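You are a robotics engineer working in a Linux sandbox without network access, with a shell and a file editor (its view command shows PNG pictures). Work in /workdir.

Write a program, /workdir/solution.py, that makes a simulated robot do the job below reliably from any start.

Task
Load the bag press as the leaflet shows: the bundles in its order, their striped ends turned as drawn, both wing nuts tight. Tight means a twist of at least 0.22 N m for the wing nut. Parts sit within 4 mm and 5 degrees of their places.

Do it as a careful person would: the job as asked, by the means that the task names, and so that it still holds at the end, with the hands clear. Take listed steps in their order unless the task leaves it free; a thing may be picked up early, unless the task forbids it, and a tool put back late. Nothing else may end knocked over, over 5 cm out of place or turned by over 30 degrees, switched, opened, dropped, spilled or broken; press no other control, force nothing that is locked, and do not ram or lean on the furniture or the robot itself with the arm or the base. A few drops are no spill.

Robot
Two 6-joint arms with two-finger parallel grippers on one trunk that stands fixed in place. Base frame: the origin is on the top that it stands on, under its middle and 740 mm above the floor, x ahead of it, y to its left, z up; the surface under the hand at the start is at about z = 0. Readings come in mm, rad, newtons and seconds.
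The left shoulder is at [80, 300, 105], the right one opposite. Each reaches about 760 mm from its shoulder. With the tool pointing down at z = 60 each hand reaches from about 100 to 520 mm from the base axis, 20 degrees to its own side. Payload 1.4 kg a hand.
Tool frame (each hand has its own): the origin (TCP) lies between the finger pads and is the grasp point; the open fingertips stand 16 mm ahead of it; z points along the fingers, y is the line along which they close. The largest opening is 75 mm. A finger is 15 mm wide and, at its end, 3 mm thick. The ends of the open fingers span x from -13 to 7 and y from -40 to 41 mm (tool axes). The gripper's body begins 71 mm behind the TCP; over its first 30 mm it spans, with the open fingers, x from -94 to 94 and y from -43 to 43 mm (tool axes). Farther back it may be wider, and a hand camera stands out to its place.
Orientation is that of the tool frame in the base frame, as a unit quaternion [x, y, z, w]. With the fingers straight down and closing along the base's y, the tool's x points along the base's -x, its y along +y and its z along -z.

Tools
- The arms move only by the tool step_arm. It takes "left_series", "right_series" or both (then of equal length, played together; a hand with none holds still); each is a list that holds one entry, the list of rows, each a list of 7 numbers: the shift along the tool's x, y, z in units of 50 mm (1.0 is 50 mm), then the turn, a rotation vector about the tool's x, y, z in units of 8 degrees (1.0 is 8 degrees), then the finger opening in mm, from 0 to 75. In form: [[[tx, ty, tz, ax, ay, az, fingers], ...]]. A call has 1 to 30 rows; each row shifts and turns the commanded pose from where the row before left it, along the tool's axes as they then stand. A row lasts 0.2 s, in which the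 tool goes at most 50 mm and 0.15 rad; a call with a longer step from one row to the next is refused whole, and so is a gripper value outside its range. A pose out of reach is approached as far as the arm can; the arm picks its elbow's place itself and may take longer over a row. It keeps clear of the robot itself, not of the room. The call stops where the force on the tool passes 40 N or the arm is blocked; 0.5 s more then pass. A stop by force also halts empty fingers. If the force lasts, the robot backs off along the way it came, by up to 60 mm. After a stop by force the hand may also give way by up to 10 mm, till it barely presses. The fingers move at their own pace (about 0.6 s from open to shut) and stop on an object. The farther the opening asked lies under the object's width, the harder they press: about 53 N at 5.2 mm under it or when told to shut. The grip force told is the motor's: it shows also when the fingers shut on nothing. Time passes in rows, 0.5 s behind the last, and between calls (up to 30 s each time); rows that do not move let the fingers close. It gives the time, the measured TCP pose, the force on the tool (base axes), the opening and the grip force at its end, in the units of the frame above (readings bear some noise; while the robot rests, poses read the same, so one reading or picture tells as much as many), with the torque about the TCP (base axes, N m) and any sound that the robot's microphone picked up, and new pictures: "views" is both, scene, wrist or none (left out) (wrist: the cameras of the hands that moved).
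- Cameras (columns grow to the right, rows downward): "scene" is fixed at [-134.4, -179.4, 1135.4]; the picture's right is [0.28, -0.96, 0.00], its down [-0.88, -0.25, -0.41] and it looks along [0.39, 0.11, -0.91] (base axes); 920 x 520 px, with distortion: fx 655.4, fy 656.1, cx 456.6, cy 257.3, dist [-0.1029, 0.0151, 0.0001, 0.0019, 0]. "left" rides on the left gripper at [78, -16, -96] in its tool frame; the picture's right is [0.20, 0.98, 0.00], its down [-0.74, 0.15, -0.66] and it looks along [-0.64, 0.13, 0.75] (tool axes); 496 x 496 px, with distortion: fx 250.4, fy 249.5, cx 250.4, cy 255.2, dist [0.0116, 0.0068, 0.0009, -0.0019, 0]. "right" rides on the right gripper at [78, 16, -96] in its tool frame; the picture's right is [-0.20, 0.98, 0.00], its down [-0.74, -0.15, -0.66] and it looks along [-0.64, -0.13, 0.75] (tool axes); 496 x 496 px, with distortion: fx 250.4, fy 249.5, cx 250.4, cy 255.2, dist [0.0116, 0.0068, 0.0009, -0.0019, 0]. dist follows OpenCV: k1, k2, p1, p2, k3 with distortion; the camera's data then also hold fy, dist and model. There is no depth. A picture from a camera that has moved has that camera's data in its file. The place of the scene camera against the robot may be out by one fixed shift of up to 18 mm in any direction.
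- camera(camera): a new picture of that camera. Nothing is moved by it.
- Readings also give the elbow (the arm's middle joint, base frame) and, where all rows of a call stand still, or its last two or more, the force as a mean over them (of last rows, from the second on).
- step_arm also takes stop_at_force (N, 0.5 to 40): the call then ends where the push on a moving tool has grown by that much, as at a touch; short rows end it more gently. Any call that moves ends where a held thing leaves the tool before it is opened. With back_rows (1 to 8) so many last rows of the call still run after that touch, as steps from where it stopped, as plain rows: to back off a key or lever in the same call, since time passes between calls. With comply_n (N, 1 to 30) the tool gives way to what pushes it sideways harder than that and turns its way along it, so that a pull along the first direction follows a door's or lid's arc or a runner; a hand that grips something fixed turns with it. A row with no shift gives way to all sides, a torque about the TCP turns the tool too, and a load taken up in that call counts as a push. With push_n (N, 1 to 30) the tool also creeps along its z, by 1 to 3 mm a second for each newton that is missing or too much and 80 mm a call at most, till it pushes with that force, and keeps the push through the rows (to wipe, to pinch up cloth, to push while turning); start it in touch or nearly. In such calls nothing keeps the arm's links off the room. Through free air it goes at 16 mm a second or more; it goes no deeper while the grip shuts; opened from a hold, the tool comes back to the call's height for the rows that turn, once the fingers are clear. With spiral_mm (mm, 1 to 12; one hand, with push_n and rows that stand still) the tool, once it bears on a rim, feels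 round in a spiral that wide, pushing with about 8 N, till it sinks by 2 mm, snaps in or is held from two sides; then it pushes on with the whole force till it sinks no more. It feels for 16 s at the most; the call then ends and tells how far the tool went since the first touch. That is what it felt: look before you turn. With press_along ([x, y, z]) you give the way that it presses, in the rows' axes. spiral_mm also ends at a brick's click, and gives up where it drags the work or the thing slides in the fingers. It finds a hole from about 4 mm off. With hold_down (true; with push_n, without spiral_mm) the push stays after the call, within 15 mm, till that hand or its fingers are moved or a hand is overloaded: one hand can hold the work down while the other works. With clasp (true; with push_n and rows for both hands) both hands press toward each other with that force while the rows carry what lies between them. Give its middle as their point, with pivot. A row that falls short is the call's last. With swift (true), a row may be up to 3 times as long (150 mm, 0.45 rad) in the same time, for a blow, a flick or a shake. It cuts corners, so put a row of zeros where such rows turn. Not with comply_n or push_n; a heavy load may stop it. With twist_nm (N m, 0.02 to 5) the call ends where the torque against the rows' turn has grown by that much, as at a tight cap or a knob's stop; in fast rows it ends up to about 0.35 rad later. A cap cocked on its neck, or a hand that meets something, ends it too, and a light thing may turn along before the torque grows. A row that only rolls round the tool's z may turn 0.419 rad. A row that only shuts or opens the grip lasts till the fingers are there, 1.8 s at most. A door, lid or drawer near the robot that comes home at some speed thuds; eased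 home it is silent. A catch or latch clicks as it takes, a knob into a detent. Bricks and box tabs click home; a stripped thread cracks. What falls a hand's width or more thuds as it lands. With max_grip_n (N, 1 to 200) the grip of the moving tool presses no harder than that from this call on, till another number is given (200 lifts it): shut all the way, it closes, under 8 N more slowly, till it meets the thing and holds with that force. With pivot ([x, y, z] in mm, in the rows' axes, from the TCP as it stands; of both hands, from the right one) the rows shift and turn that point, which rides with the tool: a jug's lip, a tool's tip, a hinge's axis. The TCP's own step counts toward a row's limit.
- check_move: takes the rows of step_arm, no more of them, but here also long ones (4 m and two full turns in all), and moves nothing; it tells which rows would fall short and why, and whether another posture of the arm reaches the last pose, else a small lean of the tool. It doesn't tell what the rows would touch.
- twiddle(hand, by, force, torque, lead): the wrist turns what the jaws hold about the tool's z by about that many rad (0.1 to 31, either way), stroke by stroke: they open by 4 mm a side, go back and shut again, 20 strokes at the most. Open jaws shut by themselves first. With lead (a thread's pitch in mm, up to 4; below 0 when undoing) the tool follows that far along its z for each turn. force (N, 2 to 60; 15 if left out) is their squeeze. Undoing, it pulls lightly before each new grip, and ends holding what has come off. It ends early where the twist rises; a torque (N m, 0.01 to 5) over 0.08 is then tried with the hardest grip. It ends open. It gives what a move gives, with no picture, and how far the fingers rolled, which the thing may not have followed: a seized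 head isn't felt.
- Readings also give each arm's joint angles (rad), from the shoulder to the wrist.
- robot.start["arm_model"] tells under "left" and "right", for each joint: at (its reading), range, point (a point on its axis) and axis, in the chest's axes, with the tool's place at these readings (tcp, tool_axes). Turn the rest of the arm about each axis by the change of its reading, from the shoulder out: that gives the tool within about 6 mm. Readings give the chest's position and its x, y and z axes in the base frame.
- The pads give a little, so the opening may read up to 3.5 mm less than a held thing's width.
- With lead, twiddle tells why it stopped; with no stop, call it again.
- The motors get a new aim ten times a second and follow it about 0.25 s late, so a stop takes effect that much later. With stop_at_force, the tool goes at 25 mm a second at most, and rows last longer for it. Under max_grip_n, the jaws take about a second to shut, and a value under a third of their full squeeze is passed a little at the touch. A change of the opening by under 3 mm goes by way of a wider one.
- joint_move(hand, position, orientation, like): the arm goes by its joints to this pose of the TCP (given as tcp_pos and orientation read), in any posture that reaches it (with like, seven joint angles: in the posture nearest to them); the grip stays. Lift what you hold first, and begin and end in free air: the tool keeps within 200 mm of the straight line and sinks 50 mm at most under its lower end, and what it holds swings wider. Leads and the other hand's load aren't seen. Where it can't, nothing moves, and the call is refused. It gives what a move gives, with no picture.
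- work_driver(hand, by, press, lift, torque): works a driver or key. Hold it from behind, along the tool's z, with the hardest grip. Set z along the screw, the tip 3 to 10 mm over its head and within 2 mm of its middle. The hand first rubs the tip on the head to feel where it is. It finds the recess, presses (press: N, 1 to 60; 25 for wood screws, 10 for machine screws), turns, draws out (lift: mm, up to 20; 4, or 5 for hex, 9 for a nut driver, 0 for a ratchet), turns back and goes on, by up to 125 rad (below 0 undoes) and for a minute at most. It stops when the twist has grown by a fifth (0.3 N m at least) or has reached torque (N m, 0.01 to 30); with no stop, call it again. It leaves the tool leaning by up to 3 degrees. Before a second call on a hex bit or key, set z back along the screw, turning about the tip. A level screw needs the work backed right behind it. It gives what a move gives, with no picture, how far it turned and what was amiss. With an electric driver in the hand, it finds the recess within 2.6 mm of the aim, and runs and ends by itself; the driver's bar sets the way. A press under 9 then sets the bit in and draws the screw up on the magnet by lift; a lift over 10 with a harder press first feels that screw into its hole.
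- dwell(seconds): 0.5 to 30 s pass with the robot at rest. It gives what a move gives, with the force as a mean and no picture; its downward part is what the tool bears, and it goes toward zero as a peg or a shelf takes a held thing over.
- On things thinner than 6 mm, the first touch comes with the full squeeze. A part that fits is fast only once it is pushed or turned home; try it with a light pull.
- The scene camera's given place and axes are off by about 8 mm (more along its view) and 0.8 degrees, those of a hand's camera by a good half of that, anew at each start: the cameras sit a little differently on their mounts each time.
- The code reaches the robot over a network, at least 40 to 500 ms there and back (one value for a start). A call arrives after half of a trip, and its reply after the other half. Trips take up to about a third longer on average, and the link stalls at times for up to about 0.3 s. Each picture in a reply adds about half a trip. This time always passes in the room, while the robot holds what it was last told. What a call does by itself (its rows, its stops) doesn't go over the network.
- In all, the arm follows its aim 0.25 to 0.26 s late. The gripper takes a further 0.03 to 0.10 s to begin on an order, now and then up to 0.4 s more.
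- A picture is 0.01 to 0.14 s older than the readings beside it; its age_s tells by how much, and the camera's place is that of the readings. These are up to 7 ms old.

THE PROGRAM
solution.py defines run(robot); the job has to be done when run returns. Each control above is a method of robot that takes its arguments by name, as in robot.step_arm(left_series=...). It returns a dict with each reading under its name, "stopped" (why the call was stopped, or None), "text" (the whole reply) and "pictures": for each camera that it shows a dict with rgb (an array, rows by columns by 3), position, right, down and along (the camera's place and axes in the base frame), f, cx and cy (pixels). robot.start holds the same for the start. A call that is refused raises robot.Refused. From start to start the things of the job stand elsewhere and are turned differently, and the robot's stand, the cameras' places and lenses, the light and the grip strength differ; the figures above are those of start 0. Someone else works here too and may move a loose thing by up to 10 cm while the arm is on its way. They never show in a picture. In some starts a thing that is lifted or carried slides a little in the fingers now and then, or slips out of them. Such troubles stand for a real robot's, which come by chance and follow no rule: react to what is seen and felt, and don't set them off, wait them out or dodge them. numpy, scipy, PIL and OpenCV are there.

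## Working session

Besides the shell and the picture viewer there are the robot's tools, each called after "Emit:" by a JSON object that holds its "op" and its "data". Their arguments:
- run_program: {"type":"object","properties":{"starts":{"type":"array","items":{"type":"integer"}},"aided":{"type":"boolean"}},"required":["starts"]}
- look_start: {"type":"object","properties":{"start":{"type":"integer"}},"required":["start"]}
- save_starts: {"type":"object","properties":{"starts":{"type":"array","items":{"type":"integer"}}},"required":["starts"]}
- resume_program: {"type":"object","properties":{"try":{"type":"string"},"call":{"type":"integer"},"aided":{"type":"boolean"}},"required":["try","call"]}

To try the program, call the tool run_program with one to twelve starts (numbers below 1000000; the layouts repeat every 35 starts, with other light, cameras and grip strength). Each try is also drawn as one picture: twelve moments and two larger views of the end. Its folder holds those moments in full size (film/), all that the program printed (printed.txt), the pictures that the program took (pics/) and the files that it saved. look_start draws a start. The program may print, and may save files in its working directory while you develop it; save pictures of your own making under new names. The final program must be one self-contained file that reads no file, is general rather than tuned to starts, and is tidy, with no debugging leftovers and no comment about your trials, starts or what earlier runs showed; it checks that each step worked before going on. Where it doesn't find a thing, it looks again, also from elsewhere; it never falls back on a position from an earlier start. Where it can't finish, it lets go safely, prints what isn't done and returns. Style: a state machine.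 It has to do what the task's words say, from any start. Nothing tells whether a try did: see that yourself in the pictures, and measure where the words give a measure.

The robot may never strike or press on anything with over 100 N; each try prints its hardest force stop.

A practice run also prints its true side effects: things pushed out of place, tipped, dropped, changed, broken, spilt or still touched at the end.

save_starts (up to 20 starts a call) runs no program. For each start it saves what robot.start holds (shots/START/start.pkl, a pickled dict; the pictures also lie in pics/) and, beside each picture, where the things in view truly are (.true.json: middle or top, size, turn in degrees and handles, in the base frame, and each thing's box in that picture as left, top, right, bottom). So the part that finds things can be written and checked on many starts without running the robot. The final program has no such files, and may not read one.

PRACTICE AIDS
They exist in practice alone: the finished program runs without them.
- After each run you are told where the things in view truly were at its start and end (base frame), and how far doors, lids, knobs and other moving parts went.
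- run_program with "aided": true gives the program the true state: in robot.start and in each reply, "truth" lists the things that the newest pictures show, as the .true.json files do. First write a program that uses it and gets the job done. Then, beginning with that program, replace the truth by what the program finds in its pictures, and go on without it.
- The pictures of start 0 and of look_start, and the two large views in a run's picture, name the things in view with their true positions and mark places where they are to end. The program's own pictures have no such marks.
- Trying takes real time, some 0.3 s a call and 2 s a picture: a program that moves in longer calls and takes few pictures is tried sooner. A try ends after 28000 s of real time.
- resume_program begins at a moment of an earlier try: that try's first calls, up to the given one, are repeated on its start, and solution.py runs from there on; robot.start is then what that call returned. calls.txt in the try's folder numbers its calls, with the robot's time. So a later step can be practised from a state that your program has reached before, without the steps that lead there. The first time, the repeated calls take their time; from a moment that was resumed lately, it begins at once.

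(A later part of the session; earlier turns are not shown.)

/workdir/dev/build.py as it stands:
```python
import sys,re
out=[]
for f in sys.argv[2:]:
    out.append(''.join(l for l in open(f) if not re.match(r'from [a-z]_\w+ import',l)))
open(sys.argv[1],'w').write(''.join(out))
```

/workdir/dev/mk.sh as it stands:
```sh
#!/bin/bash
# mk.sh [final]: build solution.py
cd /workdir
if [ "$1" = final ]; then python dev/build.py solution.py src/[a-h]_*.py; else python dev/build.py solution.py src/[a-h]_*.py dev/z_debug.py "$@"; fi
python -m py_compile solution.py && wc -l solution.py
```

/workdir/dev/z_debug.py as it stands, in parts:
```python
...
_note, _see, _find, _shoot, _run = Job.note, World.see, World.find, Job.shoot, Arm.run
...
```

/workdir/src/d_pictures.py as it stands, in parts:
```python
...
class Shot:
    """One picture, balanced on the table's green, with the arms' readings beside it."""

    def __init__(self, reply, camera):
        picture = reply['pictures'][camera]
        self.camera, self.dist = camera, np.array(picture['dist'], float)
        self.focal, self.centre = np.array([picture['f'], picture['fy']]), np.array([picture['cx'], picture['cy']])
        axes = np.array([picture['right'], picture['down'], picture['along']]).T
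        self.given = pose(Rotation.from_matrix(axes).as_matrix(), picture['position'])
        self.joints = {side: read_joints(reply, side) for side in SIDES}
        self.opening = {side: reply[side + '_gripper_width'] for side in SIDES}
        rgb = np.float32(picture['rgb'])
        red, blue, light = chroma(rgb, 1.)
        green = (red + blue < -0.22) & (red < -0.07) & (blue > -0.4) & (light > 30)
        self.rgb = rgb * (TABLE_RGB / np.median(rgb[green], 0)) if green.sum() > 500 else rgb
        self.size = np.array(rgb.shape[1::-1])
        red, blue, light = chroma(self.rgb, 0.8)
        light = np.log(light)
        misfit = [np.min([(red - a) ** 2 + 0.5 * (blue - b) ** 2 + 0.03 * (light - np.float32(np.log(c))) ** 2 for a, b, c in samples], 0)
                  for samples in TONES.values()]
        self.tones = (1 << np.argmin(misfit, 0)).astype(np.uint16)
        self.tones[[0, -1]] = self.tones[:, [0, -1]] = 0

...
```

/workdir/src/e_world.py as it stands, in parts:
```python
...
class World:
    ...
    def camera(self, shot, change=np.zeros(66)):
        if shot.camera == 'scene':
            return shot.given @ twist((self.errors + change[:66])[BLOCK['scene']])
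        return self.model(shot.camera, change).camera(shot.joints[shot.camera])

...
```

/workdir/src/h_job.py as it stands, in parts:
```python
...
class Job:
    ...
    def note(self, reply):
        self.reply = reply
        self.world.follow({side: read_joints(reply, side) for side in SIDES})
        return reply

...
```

```bash
cd /workdir; cat src/h_job.py; cat dev/z_debug.py
```

```text
from g_arms import *
# ------------------------------------------------------------------------------------------
# The job, as a state machine: each state is a method that returns the next state.
# ------------------------------------------------------------------------------------------

SURVEY_POINTS = [(330, 60), (280, 220), (200, 80), (450, 120), (330, 420), (330, -80), (160, 400), (500, 380), (330, 150)]
DRAWN_BANDS, DRAWN_STRIPE = np.array([(-51.3, 227.), (151.7, 234.), (-51.3, 153.)]), np.array([19.5, -3.2])
HOPS = np.vstack([[0, 0], circle(1.2, n=6), circle(2.2, n=10)])
TIGHT_READING, MOST_SETBACKS = 0.65, 8
ON_STACK, IN_FINGERS = np.array([1, 1, 0.3, 0.003, 0.003, 0.01]), np.array([1.5, 1.5, 0.4, 0.01, 0.015, 0.02])
SLIDE = np.array([1, 0.2, 0.5, 0.003, 0.01, 0.003])


def read_panel(world, shot, band):
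    """The colour of the bundle drawn at band, and whether its stripe is on the right; None if that is not plain."""
    def ink(place, half):
        points = apply(inv(world.camera(shot)) @ world.leaflet.pose, on_leaflet(place + grid(*[np.linspace(-half, half, 9)] * 2)))
        if world.hidden(shot, points).any():
            return np.zeros((1, 2))
        rgb = shot.colour(shot.project(points)[None])[0] + 2
        return np.log(rgb[:, [0, 2]] / rgb[:, [1]])

    paper = np.median(ink(band + [0, 25], 6), 0)
    hues = unit(np.array([TONES[colour][0][:2] for colour in COLOURS]))
    tint = np.median(ink(band, 2), 0) - paper
    best = (hues @ tint).argmax()
    left, right = (np.percentile((ink(band + sign * DRAWN_STRIPE, 3) - paper) @ hues[best], 85) for sign in (-1, 1))
    if hues[best] @ tint > 0.15 and max(left, right) > 0.04 + 2 * abs(min(left, right)):
        return COLOURS[best], right > left
    return None


class Step:
    """One part to be fitted: its name and its seat in the press's frame, whose x runs to the right."""

    def __init__(self, name, seat):
        self.name, self.seat = name, seat

    def __str__(self):
        x = self.seat[0, 3]
        return f'fit the {"right " if x > 0 else "left " if x < 0 else ""}{self.name}'


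class Job:
    def __init__(self, robot):
        self.robot, self.world = robot, World()
        self.note(robot.start)
        self.arms = {side: Arm(self, side) for side in SIDES}
        self.arm = self.arms['left']
        self.steps = self.part = self.carry = None
        self.shots, self.viewed, self.balked, self.to_tighten = [], [], [], []
        self.setbacks = 0

    def run(self):
        state = self.begin
        while state:
            try:
                state = state()
            except (Setback, self.robot.Refused) as trouble:
                print(f'Setback in {state.__name__}: {trouble}')
                self.setbacks += 1
                state = self.recover if self.setbacks <= MOST_SETBACKS else self.give_up

    # What several states need.

    def note(self, reply):
        self.reply = reply
        self.world.follow({side: read_joints(reply, side) for side in SIDES})
        return reply

    @property
    def seat(self):
        return self.world.press.pose @ self.steps[0].seat

    def spaces(self, without=None):
        return {side: Space(self.world, side, without, self.balked) for side in SIDES}

    def park(self, side):
        if sweep(self.arms[side].joints - PARKED[side]) > 25:
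            self.arms[side].travel(PARKED[side])

    def use(self, side):
        self.park(other(side))
        self.arm = self.arms[side]

    def shoot(self, camera):
        return Shot(self.note(self.robot.camera(camera=camera)), camera)

    def look(self, thing, scene=False):
        """Learn from new pictures.  Returns whether they show the thing where it is expected."""
        shots = [self.shoot(camera) for camera in [self.arm.side] + ['scene'] * scene]
        sightings = [self.world.see(shot) for shot in shots]
        shown = any(sighting[thing].confirmed for sighting in sightings)
        for part in self.world.parts:
            votes = [sighting[part] for sighting in sightings]
            if any(vote.refuted for vote in votes) and not (part.hand or part.fitted or any(vote.confirmed for vote in votes)):
                part.pose = None
                self.world.find(shots, part)
        return shown

    def peer_at(self, point, distances, merit, sides=SIDES):
        """A hand's picture of point, from a new view that merit(tools, sights) rates well; None if there is none."""
        options = []
        for side in sides:
            space = Space(self.world, side)
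            q = space.views(point, distances)
            novelty = np.min([np.full(len(q), 500.)] + [norm(q - old) * 300 for owner, old in self.viewed if owner == side], 0)
            merits = novelty + merit(space.model.tool(q), unit(point - space.model.camera(q)[:, :3, 3]))
            options += [(value, side, posture) for value, posture in zip(merits, q) if value > 0]
        if not options:
            return None
        _, side, posture = max(options, key=lambda option: option[0])
        self.viewed.append((side, posture))
        self.use(side)
        self.arm.grip(OPEN)
        self.arm.travel(posture)
        return self.shoot(side)

    def is_bare(self, points):
        """Which points of the table some picture has shown empty."""
        bare = np.zeros(points.shape[:-1], bool)
        for shot in self.shots:
            seen = apply(inv(self.world.camera(shot)), points)
            bare |= shot.shows(seen) & (shot.tone(shot.project(seen)) == TONE['table'])
        return bare

    def find_missing(self, shots):
        for thing in self.world.things:
            if thing.pose is None:
                self.world.find(shots, thing)
        self.note(self.reply)

    # Getting to know the table and the leaflet.

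    def begin(self):
        """Lift both hands and swing them aside."""
        for side, arm in self.arms.items():
            arm.swing(np.r_[arm.joints[0], PARKED[side][1:]], PARKED[side])
        return self.survey

    def survey(self):
        """Find the things, and learn each arm's errors from pictures taken high over the table."""
        def high_up(tools, sights):
            return np.where((tools[:, 2, 3] > 245) & (tools[:, 0, 3] < 400), -400 * sights[:, 2], -np.inf)

        world = self.world = World()
        self.shots = [self.shoot('scene')]
        self.find_missing(self.shots)
        votes = dict.fromkeys(world.things, 0)
        for side, sign in zip(SIDES, (1, -1)):
            shown = []
            for x, y in SURVEY_POINTS:
                shot = self.peer_at(np.array([x, sign * y, 0.]), (370, 420), high_up, [side])
                for thing, sighting in world.see(shot).items() if shot else ():
                    votes[thing] += sighting.confirmed - sighting.refuted
                    shown += [sighting.confirmed] * (sighting.length > 20)
                self.shots += [shot] * bool(shot)
            self.park(side)
            if sum(shown) < max(12, 0.6 * len(shown)):
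                raise Setback(f'the {side} camera does not agree with the rest')
        for thing in world.things:
            if votes[thing] < 0:
                thing.pose = None
        self.find_missing(self.shots)
        if world.press.pose is None or world.leaflet.pose is None:
            raise Setback('the press or the leaflet is not in sight')
        if world.press.pose[:2, 1] @ world.press.pose[:2, 3] < 0:
            world.turn_round(world.press)
        return self.read_leaflet

    def read_leaflet(self):
        """Read off the order of the bundles and the side of each stripe, and list the steps."""
        leaflet, layers = self.world.leaflet, []
        facing = leaflet.pose[:3, :3] @ [np.sin(60 * DEG), 0, -np.cos(60 * DEG)]
        for band in DRAWN_BANDS:
            for _ in range(4):
                shot = self.peer_at(apply(leaflet.pose, on_leaflet(band)), (210, 260, 320),
                                    lambda tools, sights: 1500 * (sights @ facing - 0.5))
                if shot and self.world.see(shot) and (reading := read_panel(self.world, shot, band)):
                    layers.append(reading)
                    break
        if sorted(colour for colour, _ in layers) != sorted(COLOURS):
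            raise Setback('the leaflet cannot be made out')
        print('The leaflet shows:', ', '.join(f'{colour} striped to the {SIDES[int(right)]}' for colour, right in layers))
        self.steps, z = [], PRESS_TOP
        for (colour, right), cover in zip(layers, ('board', 'board', 'beam')):
            self.steps += [Step(f'{colour} bundle', flat(0, 0, 0 if right else np.pi, z)), Step(cover, shift(z=z + HEIGHT['bundle']))]
            z += HEIGHT['bundle'] + HEIGHT[cover]
        for kind, z in (('sleeve', z), ('washer', z + HEIGHT['sleeve']), ('nut', NUT_START)):
            self.steps += [Step(kind, shift(x, 0, z)) for x in pair(ROD_X)]
        return self.next_step

    def search(self):
        """Look for the missing parts: from above with the arms out of the way, then from elsewhere with the hands."""
        for side in (self.arm.side, other(self.arm.side)):
            self.park(side)
        self.find_missing([self.shoot('scene')])
        points = [np.array([x, sign * y, 0.]) for x, y in SURVEY_POINTS for sign in (1, -1)]
        near = self.seat[:3, 3] if self.last_seen is None else self.last_seen
        for point in sorted([near * [1, 1, 0]] * 2 + points, key=lambda point: norm(point - near)):
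            if self.candidates():
                return self.plan
            shot = self.peer_at(point, (250, 330), lambda tools, sights: -600 * sights[:, 2])
            if shot:
                self.world.see(shot)
                self.find_missing([shot])
        if not self.candidates():
            self.setbacks += 2
            raise Setback(f'the {self.steps[0].name} is not to be found')
        return self.plan

    # Bringing a part to its seat.

    def candidates(self):
        """The parts that could serve for the present step, the nearest first."""
        parts = [part for part in self.world.parts if str(part) == self.steps[0].name and not part.fitted and part.pose is not None]
        return sorted(parts, key=lambda part: norm(part.pose[:2, 3] - self.seat[:2, 3]))

    def next_step(self):
        self.setbacks, self.balked, self.viewed = 0, [], []
        self.part = self.last_seen = None
        self.trips = 0
        return self.plan if self.steps else self.reach_nut if self.to_tighten else self.finish

    def plan(self):
        """Choose the part, the hand and the hold, with a free way there and on to the goal."""
        if not self.candidates():
            return self.search
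        self.trips += 1
        if self.trips > 8:
            raise Setback(f'the {self.steps[0].name} does not stay in its place')
        for part in self.candidates():
            for _ in range(5):
                spaces = self.spaces(part)
                carry = plan_carry(spaces, part, self.seat, self.is_bare)
                if carry is None:
                    break
                space, width = spaces[carry.side], span(part.kind, carry.hold)
                start, goal = space.model.joints(np.array([shift(z=HOVER) @ part.pose, carry.at(carry.top)]) @ carry.hold)
                part.hold = carry.hold
                if space.route(start, goal, width, part) is not None:
                    self.part, self.carry, self.last_seen = part, carry, part.pose[:3, 3]
                    return self.approach
                self.balked.append((carry.side, start))
        self.balked = []
        raise Setback(f'no hand can fetch the {self.steps[0].name}')

    def approach(self):
        """Hover over the part and make sure that it still lies where it was seen."""
        part, carry, planned = self.part, self.carry, self.part.pose
        self.use(carry.side)
        self.arm.grip(span(part.kind, carry.hold) + SPARE)
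        self.attempt = self.arm.model.joints(shift(z=HOVER) @ planned @ carry.hold)
        self.arm.travel(self.attempt)
        self.world.doubt(part, [3, 3, 0, 0, 0, 4 / LENGTH[part.kind]])
        if not self.look(part, scene=LENGTH[part.kind] > 100) and part.pose is not None:
            part.pose = None
            self.find_missing([self.shoot(self.arm.side), self.shoot('scene')])
        if part.pose is None or gap(planned @ carry.hold, part.pose @ carry.hold)[0] > 4:
            return self.plan
        return self.take

    def take(self):
        """Go down round the part, shut the fingers on it and lift it."""
        arm, part, goal = self.arm, self.part, self.part.pose @ self.carry.hold
        arm.line(shift(z=HOVER - 15) @ goal, shift(z=10) @ goal)
        arm.creep(shift(z=[10, 6, 3, 0]) @ goal)
        if gap(arm.tool, goal)[0] > 3:
            raise Setback('the hand does not get down to the part')
        arm.grip(0)
        if not -5 < arm.reading('gripper_width') - span(part.kind, self.carry.hold) < 2:
            raise Setback('the fingers missed the part')
        self.origin = part.pose
        self.world.place(part, part.pose, IN_FINGERS * [1, 1, 1, 1, 1, 8 if part.kind == 'nut' else 1], arm.side)
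        arm.line(shift(z=HOVER) @ goal)
        self.look(part, scene=LENGTH[part.kind] > 100)
        return self.bring

    def bring(self):
        """Carry the part to over its goal, as it now lies in the fingers, and look whether it has slid."""
        arm, part = self.arm, self.part
        if self.carry.final:
            (_, carry), = ways_to_seat(Space(self.world, arm.side), part.kind, self.seat, part.hold[None])
            self.carry = carry or Carry(arm.side, part.hold, self.origin, final=False)
        arm.travel(arm.model.joints(self.carry.at(self.carry.top) @ part.hold))
        self.world.doubt(part, SLIDE)
        self.look(part, scene=LENGTH[part.kind] > 100)
        self.offset = np.eye(4)
        return self.thread if self.carry.final and part.kind != 'bundle' else self.lower

    def thread(self):
        """Feel the part onto the rods: where it stands on their tops, lift it and try a little aside."""
        arm, part = self.arm, self.part
        holes = [(x, 0, 0) for x in pair(ROD_X * (LENGTH[part.kind] > 100))]
        for hop in HOPS * (1.6 if LENGTH[part.kind] > 100 else 1):
            self.offset = shift(*hop)
            tools = self.offset @ self.carry.at([ENTRY, ROD_TOP + 4, ROD_TOP + 2.5, ROD_TOP + 1]) @ part.hold
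            arm.line(tools[0], step=5)
            arm.creep(tools)
            arm.shove(shift(z=np.linspace(0, ROD_TOP - 6 - part.pose[2, 3], 5)[[1, 2, 3, 4, 4]]))
            if LENGTH[part.kind] > 100:
                self.world.doubt(part, SLIDE * [0.3, 1, 1, 1, 2, 1])
                self.look(part, scene=True)
            if apply(part.pose, holes)[:, 2].max() < ROD_TOP - 2.2:
                return self.start_nut if part.kind == 'nut' else self.lower
        raise Setback(f'the {part} does not go onto the rods')

    def lower(self):
        """Bring the part down onto what is to bear it."""
        arm, part, carry = self.arm, self.part, self.carry
        z = carry.goal[2, 3]
        if part.pose[2, 3] > z + 10:
            arm.line(*self.offset @ carry.at(np.linspace(min(part.pose[2, 3], carry.top), z + 8, 6)[1:]) @ part.hold, step=12)
        if part.kind == 'bundle':
            self.world.doubt(part, SLIDE)
            self.look(part, scene=True)
            arm.creep(carry.at(z + np.array([8, 5, 2, -0.5])) @ part.hold)
        else:
            arm.shove(shift(z=np.linspace(0, z - 1 - part.pose[2, 3], 5)[[1, 2, 3, 4, 4]]))
        if abs(part.pose[2, 3] - z) > 3:
            raise Setback(f'the {part} does not come to rest at its height')
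        return self.release

    def release(self):
        """Let go, rise, and see that the part lies as it should."""
        arm, part, carry = self.arm, self.part, self.carry
        hold, z = part.hold, carry.goal[2, 3]
        self.world.place(part, flat(*part.pose[:2, 3], yaw_of(part.pose), z), ON_STACK)
        arm.grip(span(part.kind, hold) + SPARE)
        part.fitted = carry.final
        arm.line(*self.offset @ carry.at(np.linspace(z, min(carry.top, z + 90), 5)[1:]) @ hold, step=25)
        self.look(part, scene=LENGTH[part.kind] > 100)
        if not carry.final:
            return self.plan
        shift_off, turn_off = gap(part.pose, carry.goal)
        if part.kind == 'bundle' and (shift_off > 2.5 or turn_off > 3 * DEG):
            part.fitted = False
            return self.plan
        self.steps.pop(0)
        return self.next_step

    # The nuts.

    def start_nut(self):
        """Give the nut its first turn with the hand that brought it."""
        nut = self.part
        self.axis = self.seat[:2, 3]
        angles = -np.arange(1, 21) * 6 * DEG
        space = Space(self.world, self.arm.side)
        free = space.rate(self.screwing(angles) @ self.arm.tool, shift(z=[0, 10]), span('nut', nut.hold) + SPARE, 'stack') > 0
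        count = np.argmin(np.r_[free, False])
        if count:
            self.arm.shove(self.screwing(angles[:count]), twist_nm=0.35)
        self.let_go_of_nut(span('nut', nut.hold) + SPARE)
        nut.fitted = True
        self.arm.line(shift(z=12) @ self.arm.tool)
        self.steps.pop(0)
        self.to_tighten = [nut] + [part for part in self.world.parts if part.kind == 'nut' and part.fitted and part is not nut]
        return self.next_step if not self.steps else self.reach_nut

    def screwing(self, angles):
        """The motions of the nut along its thread."""
        return flat(*self.axis, angles, LEAD * angles / (2 * np.pi)) @ shift(*-self.axis)

    def let_go_of_nut(self, opening):
        nut = self.part
        self.world.place(nut, flat(*self.axis, yaw_of(nut.pose), np.clip(nut.pose[2, 3], NUT_HOME, NUT_START)), ON_STACK * [0.3, 0.3, 1, 1, 1, 15])
        self.arm.grip(opening)

    def nut_grasp(self, yaws):
        """The tool round the nut at yaws: low on the hub, or higher on the wings' tips where these lie across."""
        across = abs(wrap(yaws - yaw_of(self.part.pose), np.pi)) > 45 * DEG
        return flat(*self.axis, yaws, self.part.pose[2, 3]) @ grasp(np.where(across, WING_TIPS, HUB_TIPS), self.tilt + 0 * yaws)

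    def reach_nut(self):
        """Bring the hand that turns the nut best down round it, open."""
        nut = self.part = self.to_tighten[0]
        rods = apply(self.world.press.pose, [(x, 0, 0) for x in pair(ROD_X)])[:, :2]
        self.axis = rods[norm(rods - nut.pose[:2, 3]).argmin()]
        strokes = plan_strokes(self.spaces(nut), nut)
        if strokes is None:
            self.balked = []
            raise Setback('no hand can turn the nut')
        side, self.tilt, self.yaw_end, self.yaw_start = strokes
        self.use(side)
        self.arm.grip(AROUND_WINGS)
        self.yaw = (self.yaw_start + self.yaw_end) / 2
        tool = self.nut_grasp(np.array(self.yaw))
        self.attempt = self.arm.model.joints(shift(z=12) @ tool)
        self.arm.travel(self.attempt)
        self.arm.line(tool, step=6)
        self.strokes = 0
        return self.regrip

    def regrip(self):
        """See how the wings stand, swing back as far as a grip on the hub or on the wings' tips allows, and shut."""
        arm, nut = self.arm, self.part
        self.strokes += 1
        if self.strokes > 70:
            raise Setback('the nut does not come tight')
        self.look(nut)
        yaws = np.arange(self.yaw_start, self.yaw_end, -DEG)
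        askew = abs(wrap(yaws - yaw_of(nut.pose), np.pi))
        yaw = yaws[((askew < 20 * DEG) | (askew > 83 * DEG)).argmax()]
        tools = self.nut_grasp(np.linspace(self.yaw, yaw, int(abs(yaw - self.yaw) / 0.125) + 2)[1:])
        arm.relax()
        arm.run(arm.model.joints(tools))
        arm.relax()
        self.yaw = yaw
        arm.grip(0)
        if not -6 < arm.reading('gripper_width') - span('nut', inv(nut.pose) @ tools[-1]) < 3:
            self.world.doubt(nut, [0, 0, 0, 0, 0, 0.4])
            raise Setback('the fingers missed the nut')
        self.world.place(nut, nut.pose, ON_STACK, arm.side)
        return self.stroke

    def turn_nut(self, angles, **options):
        before = self.arm.tool
        reply = self.arm.shove(self.screwing(angles), **options)
        self.yaw += yaw_of(self.arm.tool @ inv(before))
        return reply

    def stroke(self):
        """Turn the nut clockwise as far as the arm reaches, or till the twist rises."""
        rows = int((self.yaw - self.yaw_end) / (6 * DEG)) + 1
        if self.turn_nut(np.linspace(0, self.yaw_end - self.yaw, rows + 1)[1:], twist_nm=0.35)['stopped']:
            return self.tighten
        self.let_go_of_nut(AROUND_WINGS)
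        return self.regrip

    def tighten(self):
        """Go on in small steps till the twist is well over what is asked, and let go without turning back."""
        arm, nut = self.arm, self.part
        while arm.reading('ft_torque')[2] < TIGHT_READING and self.yaw > self.yaw_end:
            self.turn_nut(np.array([-1, -2, -2]) * DEG)
        tight = arm.reading('ft_torque')[2] >= TIGHT_READING
        self.let_go_of_nut(AROUND_WINGS)
        if not tight:
            return self.regrip
        self.look(nut)
        if nut.pose[2, 3] > NUT_HOME + 2:
            raise Setback('the nut sticks before it is down')
        arm.line(shift(z=15) @ arm.tool)
        self.to_tighten.pop(0)
        return self.next_step

    # Trouble and the end.

    def recover(self):
        """Get clear, work out where the part is, and take up the step again."""
        raise NotImplementedError

    def give_up(self):
        return None

    def finish(self):
        for side in (self.arm.side, other(self.arm.side)):
            self.park(side)
        print('The press is loaded and both nuts are tight.')
        return None


def run(robot):
    Job(robot).run()


# ---- development harness ----
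import time, pickle, traceback, builtins
np.set_printoptions(precision=1, suppress=True, linewidth=200)
OUT = open('out.txt', 'w'); TRUTH = {}; COUNT = [0]; SHOWN = []
KIND = {'press board': 'board', 'top beam': 'beam', 'spacer sleeve': 'sleeve', 'thick washer': 'washer', 'wing nut': 'nut', 'blotting paper ream': 'ream'}
def say(*a): builtins.print(*a, file=OUT, flush=True)
def print(*a):
    say('PRINT', *a)
    if not str(a[0]).startswith('The leaflet shows: orange striped to the right, purple striped to the left, pink striped to the right'): builtins.print(*a)
def overlay(w, shot):
    im = (255 * (np.clip(shot.rgb[..., ::-1], 0, 255) / 255) ** .8).astype(np.uint8).copy()
    th = [t for t in w.things if t.pose is not None]
    if th:
        z = np.zeros(len(w.cov)); o, p, a, t = w.outlines(shot, th, z)
        if len(o):
            for u in shot.project(apply(w.in_view(shot, th, z)[o], p[:, None])[:, 0]): cv2.circle(im, tuple((u * 8).round().astype(int).tolist()), 5, (0, 0, 255), -1, cv2.LINE_AA, 3)
    return im
_note, _see, _find, _shoot, _run = Job.note, World.see, World.find, Job.shoot, Arm.run
def note(s, r):
    if r is not getattr(s, 'reply', None): COUNT[0] += 1
    if r.get('truth') and r.get('pictures'): TRUTH['now'] = r['truth']
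    return _note(s, r)
def shoot(s, camera):
    x = _shoot(s, camera); x.n = COUNT[0] - 1; return x
def see(w, shot, things=None):
    before = {t: (t.hold if t.hand else t.pose) for t in w.things}; g = _see(w, shot, things)
    if things is None:
        o = []
        for t, a in g.items():
            if a.length > 20 and (not a.confirmed or t is JOB[0].part):
                o.append(f'{str(t)[:3]}{"!" if a.refuted else "" if a.confirmed else "?"}({a.length:.0f},{a.found:.2f},{a.bare:.2f})')
        t = JOB[0].part; d = ''
        if t and before.get(t) is not None and t.pose is not None:
            d = untwist(before[t] @ inv(t.hold) if t.hand else inv(before[t]) @ t.pose) * [1, 1, 1, 57, 57, 57]
            d = f'{d} sd {np.sqrt(np.diag(w.cov)[w.block[t]].clip(0)) * [1, 1, 1, 57, 57, 57]}'
        say('   see', shot.n, shot.camera, sum(a.confirmed for a in g.values()), *o, d)
        cv2.imwrite(f'v{shot.n:04d}.jpg', overlay(w, shot))
    return g
def find(w, shots, t):
    ok = _find(w, shots, t)
    if not ok or JOB[0].steps: say('   find', t, len(shots), t.pose[:2, 3] if ok else None)
    return ok
def arun(a, postures, **kw):
    try: return _run(a, postures, **kw)
    finally:
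        r = a.job.reply; t = a.load
        say('     .', COUNT[0] - 1, a.side[0], len(postures), 'at', (t.pose if t else a.tool)[:3, 3], 'lag', a.tool[:3, 3] - a.model.tool(np.array(postures[-1]))[:3, 3], 'F', np.array(a.reading('force')), 'Mz', a.reading('ft_torque')[2], 'w', a.reading('gripper_width'), r['stopped'] or '')
Job.note, World.see, World.find, Job.shoot, Arm.run = note, see, find, shoot, arun
def rel(job, t):
    """the part in the press frame: estimated, and true if aided"""
    e = untwist(inv(job.world.press.pose) @ t.pose) * [1, 1, 1, 57, 57, 57]
    c = [x for x in TRUTH.get('now', []) if KIND.get(x['name'], x['name']) == str(t)]
    c = min(c, key=lambda x: norm(np.array(x['centre']) - t.pose[:3, 3])) if c else None
    return f'{t} {t.pose[:3, 3]} rel {e}' + (f' true {c["centre"]} {c["yaw"]} {c["tilt"]} {c["foot_top_z"][0]}' if c else '')
def traced(name, f):
    def g(s):
        t = s.part
        say(name.upper(), COUNT[0] - 1, 't', s.reply['t'], 'cpu %.0f' % time.process_time(), rel(s, t) if t and t.pose is not None else '')
        if name == 'approach': c = s.carry; say('   carry', c.side, c.final, untwist(inv(DOWN) @ c.hold) * [1, 1, 1, 57, 57, 57], c.goal[:3, 3], 'roll %.0f' % (c.roll / DEG))
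        if name in ('plan', 'reach_nut'): snapshot(s, name)
        return f(s)
    g.__name__ = name; return g
def snapshot(s, name):
    keep = {k: v for k, v in s.__dict__.items() if k not in ('robot', 'arms', 'arm', 'shots', 'reply')}
    dump = lambda o: {k: v for k, v in o.__dict__.items()}
    pickle.dump(dict(errors=s.world.errors, cov=s.world.cov, things=[(t.pose, t.fitted) for t in s.world.things], left=len(s.steps), q={k: a.joints for k, a in s.arms.items()}), open(f's{COUNT[0] - 1:04d}.pkl', 'wb'))
for _n in 'begin survey read_leaflet search next_step plan approach take bring thread lower release start_nut reach_nut regrip stroke tighten recover give_up finish'.split():
    if hasattr(Job, _n): setattr(Job, _n, traced(_n, getattr(Job, _n)))
JOB = []
def run(robot):
    JOB.append(Job(robot))
    try: JOB[0].run()
    except Exception:
        say(traceback.format_exc()); builtins.print('CRASH', traceback.format_exc()[-300:])
    builtins.print('t', JOB[0].reply['t'], 'cpu %.0f' % time.process_time())
```

```bash
cd /workdir; python - <<'E'
import re
p='src/h_job.py'; s=open(p).read()
s=s.replace("""        return Shot(self.note(self.robot.camera(camera=camera)), camera)""","""        return Shot(self.robot.camera(camera=camera)['pictures'][camera], camera, self.reply)""")
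open(p,'w').write(s)
p='src/d_pictures.py'; s=open(p).read()
s=s.replace("""    def __init__(self, reply, camera):
        picture = reply['pictures'][camera]
""","""    def __init__(self, picture, camera, reply):
""")
open(p,'w').write(s)
p='dev/z_debug.py'; s=open(p).read()
s=s.replace("""    if r is not getattr(s, 'reply', None): COUNT[0] += 1
    if r.get('truth') and r.get('pictures'): TRUTH['now'] = r['truth']
    return _note(s, r)
""","""    return _note(s, r)
class Counted:
    def __init__(s, robot): s.robot, s.start, s.Refused = robot, robot.start, robot.Refused; COUNT[0] = 1
    def __getattr__(s, name):
        def f(**kw):
            COUNT[0] += 1; r = getattr(s.robot, name)(**kw)
            if r.get('truth') and r.get('pictures'): TRUTH[name == 'camera' and kw['camera']] = TRUTH['now'] = r['truth']
            return r
        return f
""")
s=s.replace("JOB.append(Job(robot))","JOB.append(Job(Counted(robot)))")
open(p,'w').write(s)
E
grep -n "Shot(" dev/*.py | head; bash dev/mk.sh
```

```text
dev/gt.py:69:    V=[(sd,Shot(r['pictures'][sd]),own(sd,r[sd+'_joint angles']),r) for sd,_,r in L if sd in r['pictures']]
dev/gt.py:70:    sc=[Shot(r['pictures']['scene']) for sd,_,r in L if 'scene' in r['pictures']][0]
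dev/hand.py:17:    r=L[k]; S=Shot(r['pictures']['right']); p,C=PM['right']; T=tool('right',own('right',r['right_joint angles']),p)@twist(p[1])@C
dev/t_cal.py:25:    objs,Ts,V,sc=load5(s); w=World(); sh=Shot(sc,'scene'); t0=time.time()
dev/t_cal.py:27:    ks=[k for side in SIDES for k in pick(V,side,int(sys.argv[1]))]; shots=[Shot(V[k][1],V[k][0]) for k in ks]
dev/t_col.py:11:    r=pickle.load(open(f'/workdir/shots/{s}/start.pkl','rb')); sh=Shot(r,'scene'); w=truth_world(geo.things(s))
dev/t_col2.py:15:    sh=Shot(r,sd); w.camera=lambda shot,change=None:T
dev/t_crop.py:4:    r=pickle.load(open(f'/workdir/shots/{s}/start.pkl','rb')); sh=Shot(r,'scene'); w=World()
dev/t_lab.py:4:    r=pickle.load(open(f'/workdir/shots/{s}/start.pkl','rb')); ims.append(labels(Shot(r,'scene'))[:496,100:860])
dev/t_lab.py:6:    objs,Ts,V,sc=load5(s); sh=Shot(V[k][1],V[k][0]); ims.append(np.hstack([labels(sh)[:,60:440],overlay(World(),sh)[:,60:440]]))
1635 solution.py
```

Emit:
{"op": "run_program", "data": {"starts": [0], "aided": true}}

```text
start 0: the program ran to its end; ended at 13 s after 5 calls; force stops 0; side effects: none; picture: runs/027_start0/film.png
truly, at the start (base frame, mm): orange bundle middle [385.0, 299.0, 10.0], turned -3.0 degrees; press board middle [247.0, -235.0, 5.0], turned -179.0 degrees; purple bundle middle [289.0, 188.0, 10.0], turned 12.0 degrees; press board middle [413.0, -356.0, 5.0], turned 6.0 degrees; pink bundle middle [268.0, 394.0, 10.0], turned -168.0 degrees; top beam middle [298.0, -488.0, 9.0], turned -162.0 degrees; spacer sleeve middle [421.0, -54.0, 15.0], turned 66.0 degrees; spacer sleeve middle [412.0, 217.0, 15.0], turned -18.0 degrees; thick washer middle [97.0, -145.0, 4.0], turned -83.0 degrees; thick washer middle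 [175.0, 31.0, 4.0], turned 167.0 degrees; wing nut middle [211.0, 96.0, 13.0], turned -10.0 degrees; wing nut middle [243.0, -143.0, 13.0], turned 100.0 degrees; blotting paper ream middle [650.0, 440.0, 15.0], turned -88.0 degrees; leaflet middle [595.0, -1.0, 133.0], turned -99.0 degrees
truly, at the end (base frame, mm): orange bundle middle [385.0, 299.0, 10.0], turned -3.0 degrees; press board middle [247.0, -235.0, 5.0], turned -179.0 degrees; purple bundle middle [289.0, 188.0, 10.0], turned 12.0 degrees; press board middle [413.0, -356.0, 5.0], turned 6.0 degrees; pink bundle middle [268.0, 394.0, 10.0], turned -168.0 degrees; top beam middle [298.0, -488.0, 9.0], turned -162.0 degrees; spacer sleeve middle [421.0, -54.0, 15.0], turned 66.0 degrees; spacer sleeve middle [412.0, 217.0, 15.0], turned -18.0 degrees; thick washer middle [97.0, -145.0, 4.0], turned -83.0 degrees; thick washer middle [175.0, 31.0, 4.0], turned 167.0 degrees; wing nut middle [211.0, 96.0, 13.0], turned -10.0 degrees; wing nut middle [243.0, -143.0, 13.0], turned 100.0 degrees; leaflet middle [595.0, -1.0, 133.0], turned -99.0 degrees
CRASH   state = state()
  File "solution.py", line 1621, in g
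    return f(s)
  File "solution.py", line 1244, in survey
    shown += [sighting.confirmed] * (sighting.length > 20)
             ~~~~~~~~~~~~~~~~~~~~~^~~~~~~~~~~~~~~~~~~~~~~~
TypeError: can't multiply sequence by non-int of type 'numpy.bool'

t 12.5 cpu 3
```

```bash
cd /workdir; sed -i 's/shown += \[sighting.confirmed\] \* (sighting.length > 20)/shown += [sighting.confirmed] * int(sighting.length > 20)/' src/h_job.py; bash dev/mk.sh; cat runs/027_start0/out.txt | cut -c1-200
```

```text
1635 solution.py
BEGIN 0 t 0.0 cpu 0 
     . 1 l 16 at [172.2 519.1 280.5] lag [ 0.6 -0.2  2.6] F [ 0.1 -0.7 -2.4] Mz 0.0 w 75.0 
     . 2 r 16 at [ 173.3 -520.6  277.1] lag [ 1.7 -1.3 -0.8] F [-0.8 -1.4  3.7] Mz 0.07 w 75.0 
SURVEY 2 t 7.6 cpu 0 
     . 4 l 11 at [278.  170.  250.6] lag [-1.8 -0.3 -1.7] F [-0.2  1.  -2.4] Mz -0.04 w 75.0 
   see 5 left 8 
Traceback (most recent call last):
  File "solution.py", line 1632, in run
    try: JOB[0].run()
         ~~~~~~~~~~^^
  File "solution.py", line 1146, in run
    state = state()
  File "solution.py", line 1621, in g
    return f(s)
  File "solution.py", line 1244, in survey
    shown += [sighting.confirmed] * (sighting.length > 20)
             ~~~~~~~~~~~~~~~~~~~~~^~~~~~~~~~~~~~~~~~~~~~~~
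TypeError: can't multiply sequence by non-int of type 'numpy.bool'
```

Emit:
{"op": "run_program", "data": {"starts": [0], "aided": true}}

```text
start 0: the program ran to its end; ended at 409 s after 320 calls; force stops 0; side effects: none; picture: runs/028_start0/film.png
truly, at the start (base frame, mm): orange bundle middle [385.0, 299.0, 10.0], turned -3.0 degrees; press board middle [247.0, -235.0, 5.0], turned -179.0 degrees; purple bundle middle [289.0, 188.0, 10.0], turned 12.0 degrees; press board middle [413.0, -356.0, 5.0], turned 6.0 degrees; pink bundle middle [268.0, 394.0, 10.0], turned -168.0 degrees; top beam middle [298.0, -488.0, 9.0], turned -162.0 degrees; spacer sleeve middle [421.0, -54.0, 15.0], turned 66.0 degrees; spacer sleeve middle [412.0, 217.0, 15.0], turned -18.0 degrees; thick washer middle [97.0, -145.0, 4.0], turned -83.0 degrees; thick washer middle [175.0, 31.0, 4.0], turned 167.0 degrees; wing nut middle [211.0, 96.0, 13.0], turned -10.0 degrees; wing nut middle [243.0, -143.0, 13.0], turned 100.0 degrees; blotting paper ream middle [650.0, 440.0, 15.0], turned -88.0 degrees; leaflet middle [595.0, -1.0, 133.0], turned -99.0 degrees
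truly, at the end (base frame, mm): orange bundle middle [330.0, -3.0, 40.0], turned -90.0 degrees; press board middle [331.0, -1.0, 54.0], turned -90.0 degrees; purple bundle middle [330.0, -2.0, 69.0], turned 90.0 degrees; press board middle [329.0, -1.0, 83.0], turned 90.0 degrees; pink bundle middle [330.0, 0.0, 98.0], turned -90.0 degrees; top beam middle [329.0, 0.0, 117.0], turned -90.0 degrees; spacer sleeve middle [421.0, -54.0, 15.0], turned 66.0 degrees; spacer sleeve middle [341.0, 218.0, 15.0], turned -21.0 degrees; thick washer middle [97.0, -145.0, 4.0], turned -83.0 degrees; thick washer middle [175.0, 31.0, 4.0], turned 167.0 degrees; wing nut middle [211.0, 96.0, 13.0], turned -10.0 degrees; wing nut middle [243.0, -143.0, 13.0], turned 100.0 degrees; leaflet middle [595.0, -1.0, 133.0], turned -99.0 degrees; blotting paper ream middle [650.0, 440.0, 15.0], turned -88.0 degrees
The leaflet shows: orange striped to the right, purple striped to the left, pink striped to the right
Setback in take: the fingers missed the part
CRASH  last):
  File "solution.py", line 1632, in run
    try: JOB[0].run()
         ~~~~~~~~~~^^
  File "solution.py", line 1146, in run
    state = state()
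  File "solution.py", line 1621, in g
    return f(s)
  File "solution.py", line 1539, in recover
    raise NotImplementedError
NotImplementedError

t 409.2 cpu 23
```

```bash
cd /workdir; grep -v "^     \." runs/028_start0/out.txt | cut -c1-190 | sed -n '1,75p'
```

```text
BEGIN 0 t 0.0 cpu 1 
SURVEY 2 t 7.6 cpu 1 
   see 5 left 8 
   see 7 left 9 
   see 9 left 7 
   see 12 right 7 
   see 14 right 7 lea?(149,0.45,0.00) nut?(70,0.48,0.00) 
   see 16 right 6 
READ_LEAFLET 17 t 39.5 cpu 4 
   see 19 left 0 lea?(649,0.25,0.00) rea?(143,0.00,0.00) 
   see 22 right 0 lea?(336,0.29,0.00) 
   see 24 right 0 lea?(374,0.15,0.00) 
   see 26 right 1 lea?(428,0.17,0.00) 
   see 29 left 0 lea?(505,0.33,0.00) rea?(169,0.00,0.00) 
PRINT The leaflet shows: orange striped to the right, purple striped to the left, pink striped to the right
NEXT_STEP 29 t 66.6 cpu 5 
PLAN 29 t 66.6 cpu 5 
APPROACH 29 t 66.6 cpu 5 orange bundle [373.9 295.2  -0. ] rel [-299.4   54.4   -0.    -0.     0.    86.4] true [385.0, 299.0, 10.0] -3.0 0 0.0
   carry left True [-53.2   0.  -22.1   0.  -35.8   0. ] [318.4  -4.   30. ] roll 0
   see 32 left 2 ora(716,0.90,0.00) lea?(204,0.06,0.00) rea?(606,0.43,0.00) [-0.1 -0.3 -0.  -0.   0.   0.4] sd [0.8 1.6 0.  0.  0.  0.2]
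   see 33 scene 14 ora(142,0.92,0.00) rea?(308,0.43,0.00) [ 0.1  0.1 -0.  -0.   0.  -0.1] sd [0.8 1.6 0.  0.  0.  0.2]
TAKE 33 t 70.7 cpu 6 orange bundle [373.9 294.9  -0. ] rel [-299.4   54.2   -0.    -0.     0.    86.7] true [385.0, 299.0, 10.0] -3.0 0 0.0
   see 46 left 2 ora(734,0.78,0.00) lea?(282,0.04,0.00) rea?(478,0.33,0.00) [ 0.6  0.3 -0.  -0.2 -0.1 -0.5] sd [0.6 0.7 0.4 0.3 0.1 0.3]
   see 47 scene 14 ora(48,0.88,0.00) rea?(321,0.45,0.00) [-0. -0.  0. -0.  0. -0.] sd [0.6 0.7 0.4 0.3 0.1 0.3]
BRING 47 t 84.7 cpu 6 orange bundle [373.9 294.5  51.3] rel [-299.1   54.1   51.3   -0.3   -0.    86.1] true [384.0, 299.0, 62.0] -3.0 0 51.0
   see 49 left 5 ora(746,0.66,0.00) lea?(224,0.20,0.00) [-0.1 -0.1  0.1 -0.1 -0.  -0.2] sd [0.6 0.7 0.4 0.3 0.2 0.3]
   see 50 scene 10 ora(36,0.92,0.00) lea?(665,0.42,0.00) rea?(496,0.40,0.00) [-0.  0.  0. -0.  0. -0.] sd [0.6 0.7 0.4 0.3 0.2 0.3]
LOWER 50 t 89.0 cpu 6 orange bundle [319.   -3.6 182.1] rel [ -0.5   0.5 182.1  -0.   -0.2   0.3] true [330.0, -2.0, 191.0] -90.0 0 181.0
   see 52 left 7 ora(738,0.71,0.00) sle!(129,0.58,0.20) [-0.4  0.1  0.  -0.1 -0.1  0. ] sd [0.5 0.6 0.4 0.3 0.1 0.3]
   see 53 scene 11 ora(27,1.00,0.00) lea?(761,0.49,0.00) [-0. -0.  0. -0.  0. -0.] sd [0.5 0.6 0.4 0.3 0.1 0.3]
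   find sleeve 2 None
RELEASE 59 t 99.6 cpu 7 orange bundle [319.   -4.5  29.7] rel [ 0.5  0.4 29.7 -0.1  0.2 -0. ] true [330.0, -2.0, 50.0] -90.0 0 40.0
   see 62 left 7 ora(617,0.78,0.00) [ 0.1 -0.4 -0.1 -0.   0.1  0.2] sd [0.8 0.5 0.3 0.2 0.1 0.2]
   see 63 scene 10 ora(138,0.93,0.00) lea?(700,0.45,0.00) rea?(563,0.48,0.00) [ 0.1  0.1 -0.2 -0.  -0.  -0. ] sd [0.8 0.5 0.3 0.2 0.1 0.2]
NEXT_STEP 63 t 102.7 cpu 7 orange bundle [318.7  -4.8  29.7] rel [ 1.3 -0.1 29.7 -0.   0.1  0.2] true [330.0, -3.0, 40.0] -90.0 0 30.0
PLAN 63 t 102.7 cpu 7 
APPROACH 63 t 102.7 cpu 7 board [ 234.2 -239.1   -0. ] rel [235.9 -83.6  -0.    0.    0.   91.1] true [247.0, -235.0, 5.0] -179.0 0 0.0
   carry right True [-53.2   0.  -19.1   0.  -35.8   0. ] [318.8  -3.5  50. ] roll -0
   see 67 right 5 boa(400,1.00,0.00) lea?(250,0.07,0.00) [-0.   0.4 -0.   0.   0.  -0.2] sd [0.8 0.9 0.  0.  0.  0.2]
   see 68 scene 14 boa(35,1.00,0.00) [ 0.   0.3  0.   0.  -0.   0.1] sd [0.8 0.9 0.  0.  0.  0.2]
TAKE 68 t 114.2 cpu 8 board [ 234.1 -238.4   -0. ] rel [235.7 -83.3  -0.    0.    0.   91. ] true [247.0, -235.0, 5.0] -179.0 0 0.0
   see 79 right 5 ora?(21,0.00,0.00) boa(394,1.00,0.00) lea?(284,0.07,0.00) [ 0.1  0.3  0.  -0.1  0.2  0.2] sd [1.2 0.6 0.4 0.5 0.1 0.3]
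   see 80 scene 14 boa(51,1.00,0.00) [ 0.8 -0.   0.  -0.   0.1  0. ] sd [0.8 0.6 0.4 0.5 0.1 0.3]
BRING 80 t 126.2 cpu 9 board [ 232.8 -238.    54.4] rel [235.4 -84.5  54.4  -0.9   0.3  91.8] true [244.0, -235.0, 59.0] -178.0 1 53.0
   see 82 right 4 boa(392,1.00,0.00) lea?(254,0.03,0.00) [-0.4 -0.1 -0.   0.   0.1  0. ] sd [1.1 0.6 0.4 0.4 0.1 0.3]
   see 83 scene 13 boa(38,0.96,0.00) lea?(569,0.32,0.00) [-0.3 -0.1  0.1  0.2 -0.   0. ] sd [1.1 0.6 0.4 0.4 0.1 0.3]
THREAD 83 t 130.5 cpu 9 board [316.2  -4.2 183.2] rel [  1.3  -1.9 183.2  -1.2   0.3 179. ] true [329.0, -3.0, 186.0] -90.0 1 180.0
   see 95 right 4 boa(396,1.00,0.00) lea?(326,0.19,0.00) nut?(79,0.49,0.00) [-0.3 -0.1 -0.   0.  -0.1  0. ] sd [1.  0.6 0.4 0.4 0.1 0.3]
   see 96 scene 13 boa(38,0.87,0.00) lea?(610,0.37,0.00) [-0.3 -0.1  0.1  0.1 -0.   0. ] sd [1.  0.6 0.4 0.4 0.1 0.3]
LOWER 96 t 142.3 cpu 9 board [318.4  -2.5 168. ] rel [ -0.3   0.3 168.    0.4   0.6 179. ] true [331.0, -1.0, 172.0] -90.0 0 166.0
RELEASE 98 t 147.2 cpu 9 board [315.8  -3.8  50.9] rel [   1.    -2.3   50.9    0.5   -0.3 -178.8] true [331.0, -1.0, 172.0] -90.0 0 166.0
   see 101 right 7 boa(339,1.00,0.00) lea?(359,0.02,0.00) [ 0.  -2.3  0.1  0.  -0.  -0.1] sd [0.7 0.4 0.3 0.2 0.2 0.2]
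   see 102 scene 12 boa(124,0.84,0.00) lea?(654,0.41,0.00) [-0.1 -0.   0.   0.  -0.   0. ] sd [0.7 0.4 0.3 0.2 0.1 0.2]
NEXT_STEP 102 t 150.1 cpu 10 board [318.1  -3.9  50.1] rel [   1.     0.5   50.1   -0.1   -0.  -178.9] true [331.0, -1.0, 55.0] -90.0 0 50.0
PLAN 102 t 150.1 cpu 10 
APPROACH 102 t 150.1 cpu 10 purple bundle [277.9 186.1   0. ] rel [-188.7  -41.     0.     0.     0.   101.3] true [289.0, 188.0, 10.0] 12.0 0 0.0
   carry left False [ 51.8   0.  -22.1   0.  -35.8   0. ] [390. 455.   0.] roll 0
   see 105 left 5 pur(718,0.89,0.00) lea?(152,0.23,0.00) rea?(191,0.35,0.00) nut?(223,0.72,0.19) [-0.8  0.3 -0.  -0.  -0.  -0.1] sd [0.4 0.7 0.  0.  0.  0.2]
   see 106 scene 11 pur(22,1.00,0.00) [ 0.  0. -0. -0.  0.  0.] sd [0.4 0.7 0.  0.  0.  0.2]
TAKE 106 t 159.6 cpu 10 purple bundle [277.  186.3  -0. ] rel [-188.8  -41.3    0.     0.     0.   101.1] true [289.0, 188.0, 10.0] 12.0 0 0.0
   see 117 left 4 pur(558,0.59,0.00) lea?(95,0.00,0.00) rea?(127,0.28,0.00) nut?(208,0.41,0.17) [ 0.3 -0.4 -0.   0.1  0.1 -0. ] sd [0.7 0.5 0.3 0.4 0.3 0.4]
   see 118 scene 10 [ 0.  0. -0.  0. -0.  0.] sd [0.6 0.5 0.3 0.4 0.2 0.4]
BRING 118 t 171.9 cpu 11 purple bundle [276.8 185.7  53.4] rel [-188.2  -41.5   53.4   -0.4   -0.1  101. ] true [289.0, 188.0, 63.0] 12.0 0 53.0
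   see 120 left 7 pre?(335,0.32,0.00) ora?(38,0.00,0.00) pur(555,0.59,0.00) lea?(56,0.03,0.00) rea?(423,0.50,0.00) [-0.3 -0.3 -0.1  0.1  0.2 -0. ] sd [0.6 0.5 0.3 0.3 0.2 0.4]
   see 121 scene 12 pur(212,0.97,0.00) rea?(573,0.49,0.00) [ 0.5 -0.  -0.1  0.  -0.1 -0.1] sd [0.5 0.4 0.3 0.3 0.2 0.3]
LOWER 121 t 176.2 cpu 11 purple bundle [390.  458.4  52.1] rel [-461.6   70.1   52.1    0.4    0.8   30.6] true [400.0, 460.0, 62.0] -59.0 1 51.0
   see 123 left 4 pre?(287,0.27,0.00) ora?(32,0.00,0.00) pur(551,0.51,0.00) bea?(60,0.32,0.00) lea?(62,0.06,0.00) rea?(274,0.49,0.00) [ 0.3  0.  -0.   0.1 -0.   0.1] sd [0.6 0.3 0.3 0.3 0.2 
   see 124 scene 12 pur(206,0.97,0.00) rea?(583,0.49,0.00) [ 0.1 -0.1 -0.1  0.   0.1 -0.1] sd [0.5 0.3 0.3 0.3 0.2 0.3]
RELEASE 133 t 187.3 cpu 12 purple bundle [389.3 455.    0. ] rel [-458.2   69.3    0.    -0.4   -0.2   30.3] true [399.0, 458.0, 16.0] -59.0 0 5.0
   see 136 left 5 pre?(192,0.47,0.00) ora?(38,0.00,0.00) pur(706,0.81,0.00) bea?(81,0.50,0.00) lea?(103,0.24,0.00) rea?(476,0.49,0.00) [-0.1  0.7  0.1 -0.   0.  -0. ] sd [0.6 0.5 0.2 0.2 0.1
   see 137 scene 12 pur(273,0.96,0.00) rea?(567,0.47,0.00) [ 0.5 -0.1 -0.3  0.  -0.   0. ] sd [0.6 0.5 0.2 0.2 0.1 0.2]
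PLAN 137 t 190.2 cpu 12 purple bundle [390.1 454.9  -0.2] rel [-458.    70.3   -0.2   -0.     0.    30.3] true [401.0, 456.0, 10.0] -60.0 0 0.0
APPROACH 137 t 190.2 cpu 12 purple bundle [390.1 454.9  -0.2] rel [-458.    70.3   -0.2   -0.     0.    30.3] true [401.0, 456.0, 10.0] -60.0 0 0.0
   carry left True [  53.2    0.   -22.1  -55.3   -0.  -170.3] [317.3  -2.7  59. ] roll 0
   see 139 left 1 pur(567,0.73,0.00) pin?(206,0.39,0.00) [ 1.7  2.7  0.1  0.   0.1 -0.3] sd [0.6 0.7 0.2 0.2 0.1 0.2]
```

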